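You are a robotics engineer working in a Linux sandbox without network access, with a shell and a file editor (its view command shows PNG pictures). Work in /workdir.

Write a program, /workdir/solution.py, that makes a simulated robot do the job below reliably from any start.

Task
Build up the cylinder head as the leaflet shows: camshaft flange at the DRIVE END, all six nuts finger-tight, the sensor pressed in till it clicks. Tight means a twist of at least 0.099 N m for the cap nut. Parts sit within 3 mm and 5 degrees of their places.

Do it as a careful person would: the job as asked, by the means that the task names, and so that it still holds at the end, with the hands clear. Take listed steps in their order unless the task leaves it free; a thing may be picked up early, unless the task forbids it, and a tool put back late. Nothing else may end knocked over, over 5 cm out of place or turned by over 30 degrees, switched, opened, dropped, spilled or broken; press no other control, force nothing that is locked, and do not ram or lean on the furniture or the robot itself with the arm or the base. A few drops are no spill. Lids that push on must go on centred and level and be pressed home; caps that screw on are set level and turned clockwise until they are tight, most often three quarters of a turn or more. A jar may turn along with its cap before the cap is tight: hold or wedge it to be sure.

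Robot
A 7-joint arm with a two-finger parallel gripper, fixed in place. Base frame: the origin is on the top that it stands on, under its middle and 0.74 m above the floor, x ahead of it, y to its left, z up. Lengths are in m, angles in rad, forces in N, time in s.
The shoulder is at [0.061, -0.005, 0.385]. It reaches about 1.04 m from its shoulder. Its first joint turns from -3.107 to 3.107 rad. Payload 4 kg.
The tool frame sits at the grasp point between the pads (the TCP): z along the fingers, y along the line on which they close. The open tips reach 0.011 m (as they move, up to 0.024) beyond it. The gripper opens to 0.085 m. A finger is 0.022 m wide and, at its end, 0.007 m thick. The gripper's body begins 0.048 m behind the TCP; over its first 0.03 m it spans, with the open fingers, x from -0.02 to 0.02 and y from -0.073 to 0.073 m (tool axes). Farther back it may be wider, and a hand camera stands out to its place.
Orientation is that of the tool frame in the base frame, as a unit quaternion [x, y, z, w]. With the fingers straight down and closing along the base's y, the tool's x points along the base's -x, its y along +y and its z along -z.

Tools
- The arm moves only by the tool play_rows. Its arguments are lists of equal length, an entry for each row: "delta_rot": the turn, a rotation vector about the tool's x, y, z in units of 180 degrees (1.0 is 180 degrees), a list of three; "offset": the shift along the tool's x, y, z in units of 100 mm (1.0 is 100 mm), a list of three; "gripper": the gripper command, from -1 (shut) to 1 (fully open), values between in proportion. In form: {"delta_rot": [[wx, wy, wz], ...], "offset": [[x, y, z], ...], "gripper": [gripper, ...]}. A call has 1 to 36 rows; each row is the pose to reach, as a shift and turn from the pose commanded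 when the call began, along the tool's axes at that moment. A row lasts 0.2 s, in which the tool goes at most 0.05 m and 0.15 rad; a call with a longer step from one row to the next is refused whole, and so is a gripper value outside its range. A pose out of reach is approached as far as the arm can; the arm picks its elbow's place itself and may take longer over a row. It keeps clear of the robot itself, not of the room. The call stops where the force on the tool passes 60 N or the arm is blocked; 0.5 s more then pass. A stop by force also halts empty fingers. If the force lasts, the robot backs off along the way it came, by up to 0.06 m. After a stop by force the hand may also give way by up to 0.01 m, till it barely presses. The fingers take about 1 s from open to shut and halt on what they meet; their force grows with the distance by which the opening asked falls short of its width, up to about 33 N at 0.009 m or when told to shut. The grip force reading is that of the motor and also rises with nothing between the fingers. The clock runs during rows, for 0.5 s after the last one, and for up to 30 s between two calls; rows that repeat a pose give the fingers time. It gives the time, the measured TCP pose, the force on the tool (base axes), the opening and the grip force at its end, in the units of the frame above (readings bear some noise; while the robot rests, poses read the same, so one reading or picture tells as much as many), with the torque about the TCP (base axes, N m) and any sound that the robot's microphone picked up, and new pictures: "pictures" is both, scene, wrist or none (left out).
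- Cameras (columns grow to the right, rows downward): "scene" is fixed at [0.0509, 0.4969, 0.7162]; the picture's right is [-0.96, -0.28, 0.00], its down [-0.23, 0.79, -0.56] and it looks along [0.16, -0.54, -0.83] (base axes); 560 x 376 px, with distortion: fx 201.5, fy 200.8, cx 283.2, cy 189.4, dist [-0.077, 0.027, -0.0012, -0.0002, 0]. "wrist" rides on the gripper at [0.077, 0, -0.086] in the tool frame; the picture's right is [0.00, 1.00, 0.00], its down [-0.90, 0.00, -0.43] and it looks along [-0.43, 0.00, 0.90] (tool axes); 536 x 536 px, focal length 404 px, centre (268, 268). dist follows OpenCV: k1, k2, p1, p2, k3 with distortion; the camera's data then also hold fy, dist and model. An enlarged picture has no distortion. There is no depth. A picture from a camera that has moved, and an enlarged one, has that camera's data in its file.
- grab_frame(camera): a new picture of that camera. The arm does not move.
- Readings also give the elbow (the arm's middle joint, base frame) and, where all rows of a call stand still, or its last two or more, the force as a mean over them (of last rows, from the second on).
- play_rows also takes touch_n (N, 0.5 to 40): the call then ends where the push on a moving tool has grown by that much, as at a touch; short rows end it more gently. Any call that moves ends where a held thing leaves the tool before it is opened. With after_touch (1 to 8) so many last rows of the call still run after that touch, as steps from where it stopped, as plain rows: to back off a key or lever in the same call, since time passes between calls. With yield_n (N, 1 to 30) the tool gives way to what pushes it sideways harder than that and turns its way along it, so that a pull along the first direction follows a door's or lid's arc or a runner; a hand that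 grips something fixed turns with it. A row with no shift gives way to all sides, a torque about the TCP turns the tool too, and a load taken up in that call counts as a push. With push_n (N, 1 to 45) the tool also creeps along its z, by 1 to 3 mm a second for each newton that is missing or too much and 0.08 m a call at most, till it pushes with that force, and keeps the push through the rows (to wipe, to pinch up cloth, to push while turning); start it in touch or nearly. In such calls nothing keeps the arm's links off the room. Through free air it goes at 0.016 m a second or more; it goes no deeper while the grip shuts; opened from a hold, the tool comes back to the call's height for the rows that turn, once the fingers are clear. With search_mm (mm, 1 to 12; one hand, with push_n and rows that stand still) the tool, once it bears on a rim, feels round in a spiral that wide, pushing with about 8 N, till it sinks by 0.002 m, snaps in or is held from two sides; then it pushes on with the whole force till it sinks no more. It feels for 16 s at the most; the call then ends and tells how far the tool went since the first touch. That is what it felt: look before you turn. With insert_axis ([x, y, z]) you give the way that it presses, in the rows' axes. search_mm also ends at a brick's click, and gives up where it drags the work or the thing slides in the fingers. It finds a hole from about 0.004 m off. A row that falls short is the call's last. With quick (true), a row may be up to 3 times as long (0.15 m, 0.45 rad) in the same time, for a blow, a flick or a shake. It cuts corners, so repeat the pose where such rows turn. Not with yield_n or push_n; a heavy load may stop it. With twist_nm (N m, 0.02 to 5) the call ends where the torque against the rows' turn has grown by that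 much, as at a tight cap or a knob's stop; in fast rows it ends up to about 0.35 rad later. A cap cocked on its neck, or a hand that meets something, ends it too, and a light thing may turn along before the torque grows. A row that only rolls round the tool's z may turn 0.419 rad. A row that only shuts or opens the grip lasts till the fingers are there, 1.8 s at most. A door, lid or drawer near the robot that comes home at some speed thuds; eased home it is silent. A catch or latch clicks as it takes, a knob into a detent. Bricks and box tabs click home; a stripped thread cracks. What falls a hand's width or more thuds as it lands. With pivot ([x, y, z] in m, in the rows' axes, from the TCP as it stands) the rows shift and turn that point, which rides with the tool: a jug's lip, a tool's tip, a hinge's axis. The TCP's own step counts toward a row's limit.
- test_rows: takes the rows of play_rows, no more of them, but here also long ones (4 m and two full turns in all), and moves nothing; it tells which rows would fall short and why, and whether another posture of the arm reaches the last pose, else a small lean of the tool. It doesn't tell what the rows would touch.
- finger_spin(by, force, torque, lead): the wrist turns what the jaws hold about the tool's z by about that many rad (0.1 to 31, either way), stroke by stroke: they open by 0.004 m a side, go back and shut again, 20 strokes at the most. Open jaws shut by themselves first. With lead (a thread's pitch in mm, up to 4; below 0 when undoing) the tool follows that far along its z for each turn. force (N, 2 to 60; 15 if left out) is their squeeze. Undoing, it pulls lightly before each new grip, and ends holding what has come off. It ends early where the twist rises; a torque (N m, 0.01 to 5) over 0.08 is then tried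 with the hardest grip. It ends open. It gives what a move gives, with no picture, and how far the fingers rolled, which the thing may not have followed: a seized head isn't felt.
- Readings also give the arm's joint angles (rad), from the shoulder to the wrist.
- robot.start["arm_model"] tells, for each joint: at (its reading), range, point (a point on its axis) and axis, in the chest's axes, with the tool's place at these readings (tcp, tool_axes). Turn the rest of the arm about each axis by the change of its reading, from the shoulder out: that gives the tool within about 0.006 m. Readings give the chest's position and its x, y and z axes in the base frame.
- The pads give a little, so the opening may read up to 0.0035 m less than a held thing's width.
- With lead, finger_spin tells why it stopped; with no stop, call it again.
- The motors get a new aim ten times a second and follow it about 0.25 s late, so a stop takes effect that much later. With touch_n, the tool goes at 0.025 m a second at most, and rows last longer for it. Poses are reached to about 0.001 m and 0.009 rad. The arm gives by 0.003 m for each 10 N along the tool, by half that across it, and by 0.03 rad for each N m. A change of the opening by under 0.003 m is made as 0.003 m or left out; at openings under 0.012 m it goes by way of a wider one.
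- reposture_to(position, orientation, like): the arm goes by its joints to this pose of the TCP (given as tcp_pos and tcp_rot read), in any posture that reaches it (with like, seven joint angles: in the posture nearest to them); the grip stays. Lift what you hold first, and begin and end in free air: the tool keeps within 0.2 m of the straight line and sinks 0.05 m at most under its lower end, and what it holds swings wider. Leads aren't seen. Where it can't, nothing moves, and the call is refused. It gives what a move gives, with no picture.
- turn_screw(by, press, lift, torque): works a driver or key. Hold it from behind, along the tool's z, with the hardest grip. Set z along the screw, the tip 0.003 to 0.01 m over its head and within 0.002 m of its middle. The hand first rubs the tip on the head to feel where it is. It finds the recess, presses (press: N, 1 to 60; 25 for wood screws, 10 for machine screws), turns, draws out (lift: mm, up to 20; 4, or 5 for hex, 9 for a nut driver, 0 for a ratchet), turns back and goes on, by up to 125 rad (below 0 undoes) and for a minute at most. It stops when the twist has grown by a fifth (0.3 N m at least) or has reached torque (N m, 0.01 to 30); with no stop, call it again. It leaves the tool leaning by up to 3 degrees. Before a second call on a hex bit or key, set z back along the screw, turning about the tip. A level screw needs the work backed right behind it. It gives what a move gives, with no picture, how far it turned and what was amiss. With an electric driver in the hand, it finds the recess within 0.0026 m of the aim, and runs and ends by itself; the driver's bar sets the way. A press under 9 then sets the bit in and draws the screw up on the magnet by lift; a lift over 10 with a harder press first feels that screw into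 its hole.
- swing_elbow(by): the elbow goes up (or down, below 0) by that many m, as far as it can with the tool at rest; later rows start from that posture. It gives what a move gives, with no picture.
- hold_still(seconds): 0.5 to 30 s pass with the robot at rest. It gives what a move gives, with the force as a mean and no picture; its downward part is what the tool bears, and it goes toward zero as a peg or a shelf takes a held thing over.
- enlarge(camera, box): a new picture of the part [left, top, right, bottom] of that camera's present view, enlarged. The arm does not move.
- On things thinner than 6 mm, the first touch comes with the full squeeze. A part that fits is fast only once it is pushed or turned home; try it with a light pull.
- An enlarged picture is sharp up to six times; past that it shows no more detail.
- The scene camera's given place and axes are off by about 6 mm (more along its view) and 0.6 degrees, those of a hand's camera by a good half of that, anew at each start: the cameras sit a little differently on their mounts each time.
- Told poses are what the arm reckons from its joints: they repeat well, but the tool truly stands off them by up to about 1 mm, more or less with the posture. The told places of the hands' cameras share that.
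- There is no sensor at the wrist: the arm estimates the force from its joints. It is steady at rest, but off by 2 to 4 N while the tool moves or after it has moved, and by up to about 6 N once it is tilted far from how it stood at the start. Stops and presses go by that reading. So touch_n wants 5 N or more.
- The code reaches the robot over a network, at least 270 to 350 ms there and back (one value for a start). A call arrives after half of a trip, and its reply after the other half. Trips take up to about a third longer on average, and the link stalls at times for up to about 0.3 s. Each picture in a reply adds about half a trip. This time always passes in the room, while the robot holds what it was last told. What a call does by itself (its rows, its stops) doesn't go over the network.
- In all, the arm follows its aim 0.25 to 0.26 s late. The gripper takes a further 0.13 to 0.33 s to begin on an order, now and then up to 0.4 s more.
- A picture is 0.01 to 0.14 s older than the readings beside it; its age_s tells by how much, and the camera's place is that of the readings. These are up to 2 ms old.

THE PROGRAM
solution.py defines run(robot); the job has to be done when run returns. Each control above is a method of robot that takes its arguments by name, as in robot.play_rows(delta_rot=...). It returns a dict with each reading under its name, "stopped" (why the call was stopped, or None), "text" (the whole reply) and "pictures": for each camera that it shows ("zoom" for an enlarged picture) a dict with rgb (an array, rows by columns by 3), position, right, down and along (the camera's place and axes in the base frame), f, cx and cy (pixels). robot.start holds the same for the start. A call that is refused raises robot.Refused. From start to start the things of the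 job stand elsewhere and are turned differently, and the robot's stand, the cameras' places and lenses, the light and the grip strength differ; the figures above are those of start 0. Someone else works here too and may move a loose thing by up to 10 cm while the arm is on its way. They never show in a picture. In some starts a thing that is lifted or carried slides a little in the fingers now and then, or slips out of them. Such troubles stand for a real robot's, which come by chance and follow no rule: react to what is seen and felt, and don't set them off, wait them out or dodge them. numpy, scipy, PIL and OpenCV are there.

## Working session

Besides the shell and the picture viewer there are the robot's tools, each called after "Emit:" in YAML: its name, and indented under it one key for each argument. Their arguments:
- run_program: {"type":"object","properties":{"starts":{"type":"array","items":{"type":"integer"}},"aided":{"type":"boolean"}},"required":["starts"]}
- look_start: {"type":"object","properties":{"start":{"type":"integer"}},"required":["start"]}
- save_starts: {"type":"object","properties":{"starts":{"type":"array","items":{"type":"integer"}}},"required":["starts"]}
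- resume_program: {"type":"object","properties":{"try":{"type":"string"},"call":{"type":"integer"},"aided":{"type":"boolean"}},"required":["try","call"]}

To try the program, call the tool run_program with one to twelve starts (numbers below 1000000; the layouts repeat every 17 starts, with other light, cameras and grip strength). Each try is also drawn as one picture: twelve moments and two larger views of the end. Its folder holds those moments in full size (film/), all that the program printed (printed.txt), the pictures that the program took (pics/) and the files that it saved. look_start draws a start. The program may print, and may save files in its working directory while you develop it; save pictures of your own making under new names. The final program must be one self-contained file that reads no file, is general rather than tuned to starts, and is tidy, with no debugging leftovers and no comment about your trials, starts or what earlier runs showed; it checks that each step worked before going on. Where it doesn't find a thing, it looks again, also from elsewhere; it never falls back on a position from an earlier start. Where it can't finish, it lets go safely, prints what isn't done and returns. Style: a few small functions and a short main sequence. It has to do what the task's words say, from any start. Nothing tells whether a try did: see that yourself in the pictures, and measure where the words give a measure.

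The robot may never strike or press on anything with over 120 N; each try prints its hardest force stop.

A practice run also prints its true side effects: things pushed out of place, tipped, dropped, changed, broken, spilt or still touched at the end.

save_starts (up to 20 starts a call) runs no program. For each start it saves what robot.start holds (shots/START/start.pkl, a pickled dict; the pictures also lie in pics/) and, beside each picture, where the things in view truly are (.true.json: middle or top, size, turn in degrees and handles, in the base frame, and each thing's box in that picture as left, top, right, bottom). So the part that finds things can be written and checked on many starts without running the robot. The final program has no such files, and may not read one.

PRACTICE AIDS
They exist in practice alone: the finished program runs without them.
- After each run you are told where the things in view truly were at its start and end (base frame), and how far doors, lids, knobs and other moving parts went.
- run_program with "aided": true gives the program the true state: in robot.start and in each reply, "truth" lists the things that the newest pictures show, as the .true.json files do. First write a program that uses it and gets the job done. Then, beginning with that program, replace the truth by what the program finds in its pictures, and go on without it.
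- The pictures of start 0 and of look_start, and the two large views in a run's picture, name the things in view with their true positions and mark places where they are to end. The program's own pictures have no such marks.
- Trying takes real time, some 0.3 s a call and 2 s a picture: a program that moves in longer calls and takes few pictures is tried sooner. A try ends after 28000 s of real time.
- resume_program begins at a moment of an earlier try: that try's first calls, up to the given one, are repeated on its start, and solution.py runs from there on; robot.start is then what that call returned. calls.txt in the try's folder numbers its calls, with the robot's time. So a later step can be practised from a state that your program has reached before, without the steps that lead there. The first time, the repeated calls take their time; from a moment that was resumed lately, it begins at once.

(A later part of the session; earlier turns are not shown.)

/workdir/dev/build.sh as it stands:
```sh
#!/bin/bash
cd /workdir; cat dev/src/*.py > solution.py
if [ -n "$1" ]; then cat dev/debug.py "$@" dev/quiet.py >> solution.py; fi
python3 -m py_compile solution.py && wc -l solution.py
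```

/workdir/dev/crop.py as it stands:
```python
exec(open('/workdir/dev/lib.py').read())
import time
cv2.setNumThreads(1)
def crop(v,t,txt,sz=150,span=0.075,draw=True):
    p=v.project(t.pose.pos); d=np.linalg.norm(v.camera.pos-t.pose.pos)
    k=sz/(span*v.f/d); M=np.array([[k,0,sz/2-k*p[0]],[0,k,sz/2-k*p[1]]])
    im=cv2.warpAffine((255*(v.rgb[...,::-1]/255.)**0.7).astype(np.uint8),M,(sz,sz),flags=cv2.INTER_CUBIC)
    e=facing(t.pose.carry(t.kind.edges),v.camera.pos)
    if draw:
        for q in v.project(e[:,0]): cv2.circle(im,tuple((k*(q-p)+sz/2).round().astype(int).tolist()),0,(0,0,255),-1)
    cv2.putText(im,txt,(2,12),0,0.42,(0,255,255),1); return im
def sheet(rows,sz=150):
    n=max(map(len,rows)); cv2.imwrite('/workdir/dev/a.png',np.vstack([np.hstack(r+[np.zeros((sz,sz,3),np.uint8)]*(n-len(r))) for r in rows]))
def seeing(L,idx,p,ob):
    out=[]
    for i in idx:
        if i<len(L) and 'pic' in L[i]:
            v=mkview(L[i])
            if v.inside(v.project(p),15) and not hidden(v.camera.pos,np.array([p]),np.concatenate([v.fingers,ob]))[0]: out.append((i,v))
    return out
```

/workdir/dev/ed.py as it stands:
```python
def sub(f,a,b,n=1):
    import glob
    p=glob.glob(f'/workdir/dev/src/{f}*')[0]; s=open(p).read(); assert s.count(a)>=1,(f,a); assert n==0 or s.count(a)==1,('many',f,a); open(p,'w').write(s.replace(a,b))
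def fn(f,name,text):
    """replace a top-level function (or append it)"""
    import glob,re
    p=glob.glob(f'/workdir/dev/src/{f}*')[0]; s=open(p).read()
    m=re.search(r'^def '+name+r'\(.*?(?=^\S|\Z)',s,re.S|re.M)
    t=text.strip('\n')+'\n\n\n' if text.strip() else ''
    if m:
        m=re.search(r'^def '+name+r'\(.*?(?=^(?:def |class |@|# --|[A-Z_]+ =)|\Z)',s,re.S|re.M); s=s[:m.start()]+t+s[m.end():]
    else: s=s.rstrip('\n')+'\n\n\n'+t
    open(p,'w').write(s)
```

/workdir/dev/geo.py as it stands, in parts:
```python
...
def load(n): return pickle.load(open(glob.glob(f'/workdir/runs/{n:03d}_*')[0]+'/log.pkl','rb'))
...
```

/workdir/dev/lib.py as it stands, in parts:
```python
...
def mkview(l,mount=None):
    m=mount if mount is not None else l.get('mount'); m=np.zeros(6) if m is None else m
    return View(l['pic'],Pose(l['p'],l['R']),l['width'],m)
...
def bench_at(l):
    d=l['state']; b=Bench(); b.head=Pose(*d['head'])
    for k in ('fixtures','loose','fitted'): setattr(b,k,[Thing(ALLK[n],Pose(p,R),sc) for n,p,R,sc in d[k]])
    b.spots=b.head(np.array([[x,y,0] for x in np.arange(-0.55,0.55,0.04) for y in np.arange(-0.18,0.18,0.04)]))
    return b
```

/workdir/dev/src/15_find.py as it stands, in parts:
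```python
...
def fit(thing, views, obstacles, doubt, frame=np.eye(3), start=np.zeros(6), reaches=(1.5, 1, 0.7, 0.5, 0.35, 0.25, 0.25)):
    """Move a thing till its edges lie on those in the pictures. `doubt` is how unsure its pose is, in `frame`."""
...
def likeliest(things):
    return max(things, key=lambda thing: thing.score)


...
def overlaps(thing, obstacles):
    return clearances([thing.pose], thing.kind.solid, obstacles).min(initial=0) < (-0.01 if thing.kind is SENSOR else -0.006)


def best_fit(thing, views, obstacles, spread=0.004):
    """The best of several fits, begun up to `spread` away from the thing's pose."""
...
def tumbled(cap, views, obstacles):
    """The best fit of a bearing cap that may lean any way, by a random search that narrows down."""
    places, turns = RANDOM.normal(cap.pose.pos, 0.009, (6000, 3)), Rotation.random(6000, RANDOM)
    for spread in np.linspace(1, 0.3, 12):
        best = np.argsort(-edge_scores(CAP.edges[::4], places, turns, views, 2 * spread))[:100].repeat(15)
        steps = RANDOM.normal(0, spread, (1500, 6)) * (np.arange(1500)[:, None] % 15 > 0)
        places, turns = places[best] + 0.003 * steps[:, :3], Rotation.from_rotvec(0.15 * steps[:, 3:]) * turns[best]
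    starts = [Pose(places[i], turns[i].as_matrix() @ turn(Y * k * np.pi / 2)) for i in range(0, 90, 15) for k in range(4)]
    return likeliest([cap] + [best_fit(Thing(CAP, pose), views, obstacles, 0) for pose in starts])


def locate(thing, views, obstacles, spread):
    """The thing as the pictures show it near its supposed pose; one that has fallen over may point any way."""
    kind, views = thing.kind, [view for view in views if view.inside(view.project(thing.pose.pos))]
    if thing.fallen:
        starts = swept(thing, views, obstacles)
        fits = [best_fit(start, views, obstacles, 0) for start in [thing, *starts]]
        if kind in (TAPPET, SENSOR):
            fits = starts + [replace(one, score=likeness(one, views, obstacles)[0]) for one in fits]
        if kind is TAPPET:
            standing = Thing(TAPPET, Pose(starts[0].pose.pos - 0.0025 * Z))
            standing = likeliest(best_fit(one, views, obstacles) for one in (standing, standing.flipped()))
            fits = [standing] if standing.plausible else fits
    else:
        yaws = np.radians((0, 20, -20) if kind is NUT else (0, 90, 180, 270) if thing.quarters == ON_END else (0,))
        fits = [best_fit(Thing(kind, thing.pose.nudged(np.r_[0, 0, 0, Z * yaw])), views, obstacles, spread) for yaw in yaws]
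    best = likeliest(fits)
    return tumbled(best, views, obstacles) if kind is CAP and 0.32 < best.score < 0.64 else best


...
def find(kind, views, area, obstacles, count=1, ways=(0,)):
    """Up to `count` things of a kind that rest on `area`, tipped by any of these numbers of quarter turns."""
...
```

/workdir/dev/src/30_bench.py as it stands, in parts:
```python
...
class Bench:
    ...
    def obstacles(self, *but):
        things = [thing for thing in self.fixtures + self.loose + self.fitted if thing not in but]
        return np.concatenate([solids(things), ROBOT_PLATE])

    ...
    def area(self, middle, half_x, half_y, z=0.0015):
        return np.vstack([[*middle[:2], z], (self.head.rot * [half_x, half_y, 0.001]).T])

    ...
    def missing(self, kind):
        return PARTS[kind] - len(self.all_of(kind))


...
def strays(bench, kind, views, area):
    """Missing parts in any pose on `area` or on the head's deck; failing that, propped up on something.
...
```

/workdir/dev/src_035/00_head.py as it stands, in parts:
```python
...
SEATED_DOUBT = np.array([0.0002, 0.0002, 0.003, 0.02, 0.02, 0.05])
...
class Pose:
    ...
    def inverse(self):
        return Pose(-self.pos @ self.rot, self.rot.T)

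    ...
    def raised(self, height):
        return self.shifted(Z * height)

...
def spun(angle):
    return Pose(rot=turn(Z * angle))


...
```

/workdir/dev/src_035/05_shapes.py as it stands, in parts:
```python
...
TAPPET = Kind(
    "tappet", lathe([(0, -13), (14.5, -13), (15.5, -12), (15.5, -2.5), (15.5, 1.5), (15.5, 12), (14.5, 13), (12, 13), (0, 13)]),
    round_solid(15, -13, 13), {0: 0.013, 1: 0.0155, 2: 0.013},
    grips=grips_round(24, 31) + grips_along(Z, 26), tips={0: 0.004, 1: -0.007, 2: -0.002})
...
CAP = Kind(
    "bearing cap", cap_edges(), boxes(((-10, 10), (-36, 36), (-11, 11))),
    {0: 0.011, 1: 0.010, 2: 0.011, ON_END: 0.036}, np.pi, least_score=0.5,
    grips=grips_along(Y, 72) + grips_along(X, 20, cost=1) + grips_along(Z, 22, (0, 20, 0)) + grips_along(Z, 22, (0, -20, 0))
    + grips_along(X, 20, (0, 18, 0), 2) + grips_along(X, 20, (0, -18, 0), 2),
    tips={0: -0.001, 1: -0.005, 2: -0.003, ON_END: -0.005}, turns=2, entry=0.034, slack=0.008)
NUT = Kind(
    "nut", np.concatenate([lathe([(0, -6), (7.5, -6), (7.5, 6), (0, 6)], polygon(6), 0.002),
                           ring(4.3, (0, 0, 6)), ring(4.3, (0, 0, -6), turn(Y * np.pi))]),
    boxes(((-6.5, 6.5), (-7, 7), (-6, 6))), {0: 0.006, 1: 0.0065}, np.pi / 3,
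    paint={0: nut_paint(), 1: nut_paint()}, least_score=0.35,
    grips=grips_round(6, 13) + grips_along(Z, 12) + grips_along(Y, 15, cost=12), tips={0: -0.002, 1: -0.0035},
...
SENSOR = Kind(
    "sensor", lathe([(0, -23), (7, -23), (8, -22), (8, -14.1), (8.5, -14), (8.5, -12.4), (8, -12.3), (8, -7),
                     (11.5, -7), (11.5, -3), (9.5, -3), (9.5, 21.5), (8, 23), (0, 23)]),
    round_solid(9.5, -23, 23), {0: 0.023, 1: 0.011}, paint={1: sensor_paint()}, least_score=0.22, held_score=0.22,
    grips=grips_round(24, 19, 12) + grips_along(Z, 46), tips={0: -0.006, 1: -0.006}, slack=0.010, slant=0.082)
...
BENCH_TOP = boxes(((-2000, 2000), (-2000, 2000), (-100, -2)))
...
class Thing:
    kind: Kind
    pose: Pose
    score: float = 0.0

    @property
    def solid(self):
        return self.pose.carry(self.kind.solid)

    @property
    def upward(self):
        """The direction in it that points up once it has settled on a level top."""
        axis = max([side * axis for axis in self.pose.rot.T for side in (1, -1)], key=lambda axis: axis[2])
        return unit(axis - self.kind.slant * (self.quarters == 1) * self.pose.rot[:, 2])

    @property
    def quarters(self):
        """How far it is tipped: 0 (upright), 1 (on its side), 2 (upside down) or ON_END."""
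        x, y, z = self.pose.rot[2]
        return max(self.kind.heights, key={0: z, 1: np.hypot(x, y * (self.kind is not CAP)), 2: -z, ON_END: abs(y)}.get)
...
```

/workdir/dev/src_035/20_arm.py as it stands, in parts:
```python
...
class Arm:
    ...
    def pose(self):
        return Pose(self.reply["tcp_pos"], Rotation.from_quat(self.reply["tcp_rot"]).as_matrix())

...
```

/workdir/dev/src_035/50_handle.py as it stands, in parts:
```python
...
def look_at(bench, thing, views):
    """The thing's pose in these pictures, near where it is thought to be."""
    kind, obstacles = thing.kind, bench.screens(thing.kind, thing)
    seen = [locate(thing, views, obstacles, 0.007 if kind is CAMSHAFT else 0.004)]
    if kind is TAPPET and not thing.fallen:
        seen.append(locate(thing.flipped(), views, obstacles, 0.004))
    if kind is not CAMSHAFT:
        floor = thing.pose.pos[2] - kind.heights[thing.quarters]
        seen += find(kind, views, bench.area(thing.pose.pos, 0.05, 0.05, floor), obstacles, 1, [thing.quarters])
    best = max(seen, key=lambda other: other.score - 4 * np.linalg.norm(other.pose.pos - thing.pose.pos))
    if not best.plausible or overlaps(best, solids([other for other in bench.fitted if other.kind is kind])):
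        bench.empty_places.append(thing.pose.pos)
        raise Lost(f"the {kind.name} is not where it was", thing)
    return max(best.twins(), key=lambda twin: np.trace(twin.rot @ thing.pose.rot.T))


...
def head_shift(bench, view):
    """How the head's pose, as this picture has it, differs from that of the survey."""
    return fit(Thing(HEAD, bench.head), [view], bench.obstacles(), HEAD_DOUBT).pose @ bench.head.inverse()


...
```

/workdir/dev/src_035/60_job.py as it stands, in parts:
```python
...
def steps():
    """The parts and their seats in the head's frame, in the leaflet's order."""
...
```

```bash
cd /workdir; export OMP_NUM_THREADS=1 OPENBLAS_NUM_THREADS=1; python3 - <<'E'
exec(open('dev/ed.py').read())
sub('15','''    return likeliest([cap] + [best_fit(Thing(CAP, pose), views, obstacles, 0) for pose in starts])
''','''    fits = [best_fit(Thing(CAP, pose), views, obstacles, 0) for pose in starts]
    return likeliest([cap] + [one for one in fits if not overlaps(one, np.concatenate([obstacles, BENCH_TOP + [[0.004 * Z], [0], [0], [0]]]))])
''')
sub('15','''[one for one in fits if not overlaps(one, np.concatenate([obstacles, BENCH_TOP + [[0.004 * Z], [0], [0], [0]]]))]''','''[one for one in fits if one.pose(CAP.edges[:, 0])[:, 2].min() > -0.003 and not overlaps(one, obstacles)]''')
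sub('15','''    return tumbled(best, views, obstacles) if kind is CAP and 0.32 < best.score < 0.64 else best
''','''    propped = 0.012 < thing.floor < 0.05
    return tumbled(best, views, obstacles) if kind is CAP and (0 if propped else 0.32) < best.score < 0.64 else best
''')
sub('05','''    @property
    def fallen(self):''','''    @property
    def floor(self):
        """The height of what it rests on, if it rests flat."""
        return self.pose.pos[2] - self.kind.heights[self.quarters]

    @property
    def fallen(self):''')
sub('50','''        floor = thing.pose.pos[2] - kind.heights[thing.quarters]
        seen += find(kind, views, bench.area(thing.pose.pos, 0.05, 0.05, floor), obstacles''','''        seen += find(kind, views, bench.area(thing.pose.pos, 0.05, 0.05, thing.floor), obstacles''')
E
ls runs | tail -40 | tr '\n' ' '; cat > dev/t.py <<'E'
exec(open('dev/crop.py').read())
def D(b,t): return f'{np.round(b.head.inverse()(t.pose.pos)*1000).astype(int).tolist()} t{np.degrees(np.arccos(np.clip(t.pose.rot[2,2],-1,1))):.0f} s{t.score:.2f}'
C=((35,15,(217,218,219),(98,-134,31)),(34,1,(96,97,98),(-88,-90,40)),(35,15,range(238,247),(98,-134,31)),(34,1,(115,116,117),(-88,-90,40)))
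for n,s,idx,p in C[int(sys.argv[1])::2]:
    L=load(n,s); b=bench_at(L[idx[0]]); V=[mkview(L[i]) for i in idx]; P=b.head(np.array(p)/1000); t0=time.time()
    print(s,b.missing(CAP),[D(b,t) for t in strays(b,CAP,V,b.area(P+[0.03,0.02,0],0.18,0.18))],round(time.time()-t0,1),flush=True)
E
(timeout 550 python3 dev/t.py 0 & timeout 550 python3 dev/t.py 1; wait)
```

```text
030_start24 030_start30 030_start33 030_start34 030_start37 030_start43 030_start44 030_start45 030_start48 030_start49 031_start35 031_start36 031_start38 031_start39 031_start40 031_start42 031_start46 031_start50 031_start62 031_start65 031_start66 031_start67 032_start68 032_start70 033_start83 033_start87 034_start1 034_start11 034_start12 034_start13 034_start16 034_start3 034_start4 034_start5 034_start6 034_start7 034_start8 034_start9 035_start11 035_start15 15 1 ['[99, -134, 31] t46 s0.66', '[222, -95, 70] t86 s0.62', '[28, -343, 62] t121 s0.53'] 73.1
1 1 ['[-244, -180, 39] t58 s0.53', '[-145, -246, 34] t75 s0.51'] 95.9
15 1 ['[99, -135, 31] t46 s0.66'] 107.0
1 1 ['[44, -250, 30] t100 s0.51', '[-148, -93, 55] t81 s0.53', '[-88, -91, 40] t78 s0.58', '[-55, -306, 28] t108 s0.53'] 95.8
```

```bash
cd /workdir; cat dev/quiet.py; grep -h -E "^ (locate|look_at|plan) bearing cap" runs/03[01]_*/out.txt | grep -o " s0\.[0-9]*" | sort | uniq -c | tr '\n' ' '; echo; grep -h -E "^ find bearing cap" runs/03[01]_*/out.txt | grep -o " s0\.[0-9]*" | sort | uniq -c | tr '\n' ' '
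```

```text
_run=run
def run(robot):
    import contextlib,traceback
    spy=Spy(robot); tb=None
    with open('out.txt','w',buffering=1) as f, contextlib.redirect_stdout(f):
        try: _run(spy)
        except Exception: tb=traceback.format_exc(); print(tb)
    LOG.append(dict(tag='meta',start={k:v for k,v in robot.start.items() if k!='pictures'},scene=robot.start['pictures']['scene']['position'],state=state(),mount=SEEN['arm'].mount))
    pickle.dump(LOG,open('log.pkl','wb'))
    L=[l for l in open('out.txt') if not l.startswith(' ')]
    print(''.join(L[-8:])[-600:], 'real',round(time.time()-spy.t0),'calls',spy.n)
      3  s0.00       2  s0.16       1  s0.55       1  s0.56       1  s0.58       2  s0.59       5  s0.60       5  s0.61       3  s0.62       4  s0.63       4  s0.64       6  s0.65       3  s0.66       7  s0.67       5  s0.68       4  s0.69       1  s0.70       4  s0.71       4  s0.72       7  s0.73       6  s0.74       4  s0.75       1  s0.76       2  s0.80       2  s0.83 
      1  s0.45       1  s0.55       1  s0.56       1  s0.58       2  s0.59       5  s0.60       5  s0.61       3  s0.62       4  s0.63       4  s0.64       6  s0.65       3  s0.66       8  s0.67       7  s0.68       3  s0.69       1  s0.70       4  s0.71       3  s0.72       6  s0.73       5  s0.74       5  s0.75       1  s0.76       2  s0.80       1  s0.82       1  s0.83 
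```

```bash
cd /workdir; grep -c tumbled dev/src_0*/15_find.py; grep -h -A2 '^CAP = ' dev/src_027/05_shapes.py dev/src_031/05_shapes.py; grep -h -E "^ (locate) bearing cap" runs/02[4-7]_*/out.txt | grep -o " s0\.[0-9]*" | sort | uniq -c | tr '\n' ' '; grep -n "tumbled(best" dev/src_03[01]/15_find.py
```

```text
dev/src_027/15_find.py:0
dev/src_030/15_find.py:0
dev/src_031/15_find.py:0
dev/src_034/15_find.py:2
dev/src_035/15_find.py:2
CAP = Kind(
    "bearing cap", cap_edges(), boxes(((-10, 10), (-36, 36), (-11, 11))), {0: 0.011, 1: 0.010, 2: 0.011}, np.pi,
    grips=grips_along(Y, 72) + grips_along(X, 20, cost=1) + grips_along(Z, 22, (0, 20, 0)) + grips_along(Z, 22, (0, -20, 0))
--
CAP = Kind(
    "bearing cap", cap_edges(), boxes(((-10, 10), (-36, 36), (-11, 11))), {0: 0.011, 1: 0.010, 2: 0.011}, np.pi,
    grips=grips_along(Y, 72) + grips_along(X, 20, cost=1) + grips_along(Z, 22, (0, 20, 0)) + grips_along(Z, 22, (0, -20, 0))
```

```bash
cd /workdir; export OMP_NUM_THREADS=1 OPENBLAS_NUM_THREADS=1; python3 - <<'E'
exec(open('dev/ed.py').read())
sub('15','''    propped = 0.012 < thing.floor < 0.05
    return tumbled(best, views, obstacles) if kind is CAP and (0 if propped else 0.32) < best.score < 0.64 else best
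''','''    may_lean = kind is CAP and len(views) > 1 and (best.score > 0.32 or 0.012 < thing.floor < 0.05)
    return tumbled(best, views, obstacles) if may_lean and best.score < 0.55 else best
''')
E
grep -B1 -A1 "pic .* inspect" runs/031_start35/out.txt | cut -c1-150 | sed -n '1,8p;36,60p'
```

```text
  [44] move<let_go  n2 t113 H[-145.1,-0.5,177.2] L8 F[0,0,-1] w41.2 e-1 j[0.3,0.4,0.6] 
  [45] pic 17 inspect
 seated tappet 0.3
--
  [57] move<let_go  n2 t137 H[-110.7,0.5,177.1] L8 F[1,-1,0] w41.2 e-0 j[0.2,0.5,0.6] 
  [58] pic 20 inspect
 seated tappet 0.8
--
--
  [176] move<let_go  n2 t365 H[-0.1,1.5,211.8] L1 F[1,0,-1] w82.0 e-1 j[0.0,0.6,0.8] 
  [177] pic 48 inspect
 seated bearing cap -0.5
--
  [189] move<let_go  n2 t394 H[-185.5,0.3,213.0] L16 F[2,0,-1] w82.0 e0 j[0.4,0.6,0.8] 
  [190] pic 51 inspect
 seated bearing cap -0.0
--
  [202] move<let_go  n2 t419 H[187.2,0.6,212.6] L1 F[1,-2,0] w82.0 e-4 j[0.2,0.8,0.4] 
  [203] pic 54 inspect
 seated bearing cap -0.0
--
  [216] move<let_go  n2 t443 H[0.2,-26.5,242.3] L0 F[1,-1,1] w23.2 e9 j[-0.4,0.8,-2.3] 
  [217] pic 57 inspect
 seated nut 6.3
--
 tight True
  [271] pic 58 inspect
 seated nut -0.5
--
  [284] move<let_go  n2 t629 H[0.7,25.5,244.2] L1 F[0,-1,1] w23.2 e3 j[-0.1,0.7,-1.1] 
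  [285] pic 61 inspect
 seated nut 6.9
--
```

```bash
cd /workdir; export OMP_NUM_THREADS=1 OPENBLAS_NUM_THREADS=1; cat > dev/t.py <<'E'
exec(open('dev/crop.py').read())
S=list(steps()); R={}
for d in sorted(glob.glob('runs/03[01]_start*'))[int(sys.argv[1])::2]:
    n,s=int(d[5:8]),int(d.split('start')[1]); L=load(n,s)
    for i,l in enumerate(L):
        if 'inspect' in l['tag']:
            b=bench_at(l); k,seat=S[len(b.fitted)]
            if k is TAPPET: continue
            most={NUT:0.0101,SENSOR:0.0076}.get(k,0.0018); view=mkview(l); ob=b.obstacles()
            seat=head_shift(b,view)@b.head@seat
            seen = likeliest(fit(Thing(k, seat.raised(height) @ spun(yaw)), [view], ob, SEATED_DOUBT) for height in np.arange(0, most, 0.0025) for yaw in {0, k.yaw_span / 3, -k.yaw_span / 3})
            a=best_fit(seen,[view],ob); R.setdefault(k.name,[]).append((round(float(a.score),2),round(float(seen.score),2),s,i))
for k in R: print(k,len(R[k]),sorted(R[k])[:6])
E
(timeout 570 python3 dev/t.py 0 & timeout 570 python3 dev/t.py 1; wait)
```

```text
camshaft 12 [(0.38, 0.38, 46, 45), (0.38, 0.38, 62, 47), (0.38, 0.39, 33, 41), (0.39, 0.38, 35, 43), (0.39, 0.39, 24, 41), (0.4, 0.39, 37, 45)]
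bearing cap 33 [(0.59, 0.56, 37, 56), (0.6, 0.58, 33, 46), (0.6, 0.58, 44, 47), (0.6, 0.58, 44, 53), (0.61, 0.58, 62, 58), (0.61, 0.61, 24, 52)]
nut 134 [(0.52, 0.51, 18, 83), (0.54, 0.51, 44, 60), (0.54, 0.52, 44, 68), (0.55, 0.54, 24, 67), (0.55, 0.58, 24, 73), (0.56, 0.53, 66, 79)]
sensor 20 [(0.48, 0.47, 35, 89), (0.48, 0.47, 62, 93), (0.49, 0.48, 24, 85), (0.5, 0.49, 18, 111), (0.5, 0.49, 37, 92), (0.5, 0.49, 46, 95)]
camshaft 12 [(0.37, 0.36, 42, 53), (0.38, 0.38, 30, 43), (0.38, 0.38, 39, 43), (0.39, 0.38, 19, 41), (0.39, 0.38, 67, 45), (0.39, 0.39, 45, 40)]
bearing cap 35 [(0.61, 0.55, 45, 51), (0.61, 0.57, 30, 48), (0.61, 0.6, 43, 47), (0.62, 0.59, 34, 48), (0.62, 0.59, 34, 63), (0.63, 0.61, 39, 48)]
nut 138 [(0.51, 0.5, 34, 74), (0.55, 0.52, 65, 60), (0.55, 0.53, 45, 62), (0.55, 0.55, 30, 57), (0.56, 0.53, 65, 68), (0.56, 0.53, 67, 84)]
sensor 22 [(0.48, 0.46, 45, 87), (0.48, 0.47, 19, 111), (0.48, 0.47, 67, 119), (0.49, 0.47, 43, 98), (0.49, 0.48, 49, 86), (0.49, 0.48, 50, 90)]
```

```bash
cd /workdir; dev/build.sh; python3 -m pyflakes solution.py 2>&1 | head; awk '{print length}' solution.py | sort -n | uniq -c | tail -16 | tr '\n' ' '; python3 - <<'E'
import ast,re,collections
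s=open('/workdir/solution.py').read(); t=ast.parse(s)
names=set()
for n in ast.walk(t):
    if isinstance(n,(ast.FunctionDef,ast.ClassDef)): names.add(n.name)
    if isinstance(n,ast.Name) and isinstance(n.ctx,ast.Store): names.add(n.id)
    if isinstance(n,ast.arg): names.add(n.arg)
    if isinstance(n,ast.Attribute) and isinstance(n.ctx,ast.Store): names.add(n.attr)
print([n for n in names if len(re.findall(r'\b'+n+r'\b',s))<2])
for f in ast.walk(t):
    if isinstance(f,ast.FunctionDef):
        st={n.id for n in ast.walk(f) if isinstance(n,ast.Name) and isinstance(n.ctx,ast.Store)}|{a.arg for a in f.args.args}
        ld={n.id for n in ast.walk(f) if isinstance(n,ast.Name) and isinstance(n.ctx,ast.Load)}
        u=st-ld-{'_','self'}
        if u: print(f.name,u)
E
dev/build.sh dev/none.py
```

```text
1858 solution.py
python3.13: No module named pyflakes
      5 118       5 119       6 120       4 121       5 122       3 123       5 124       4 125       4 126       2 127       2 128       1 129       2 130       1 132       2 134       1 136 ['__matmul__', 'run', 'STUD_Z', '__call__', 'attempt']
insert {'attempt'}
1926 solution.py
```

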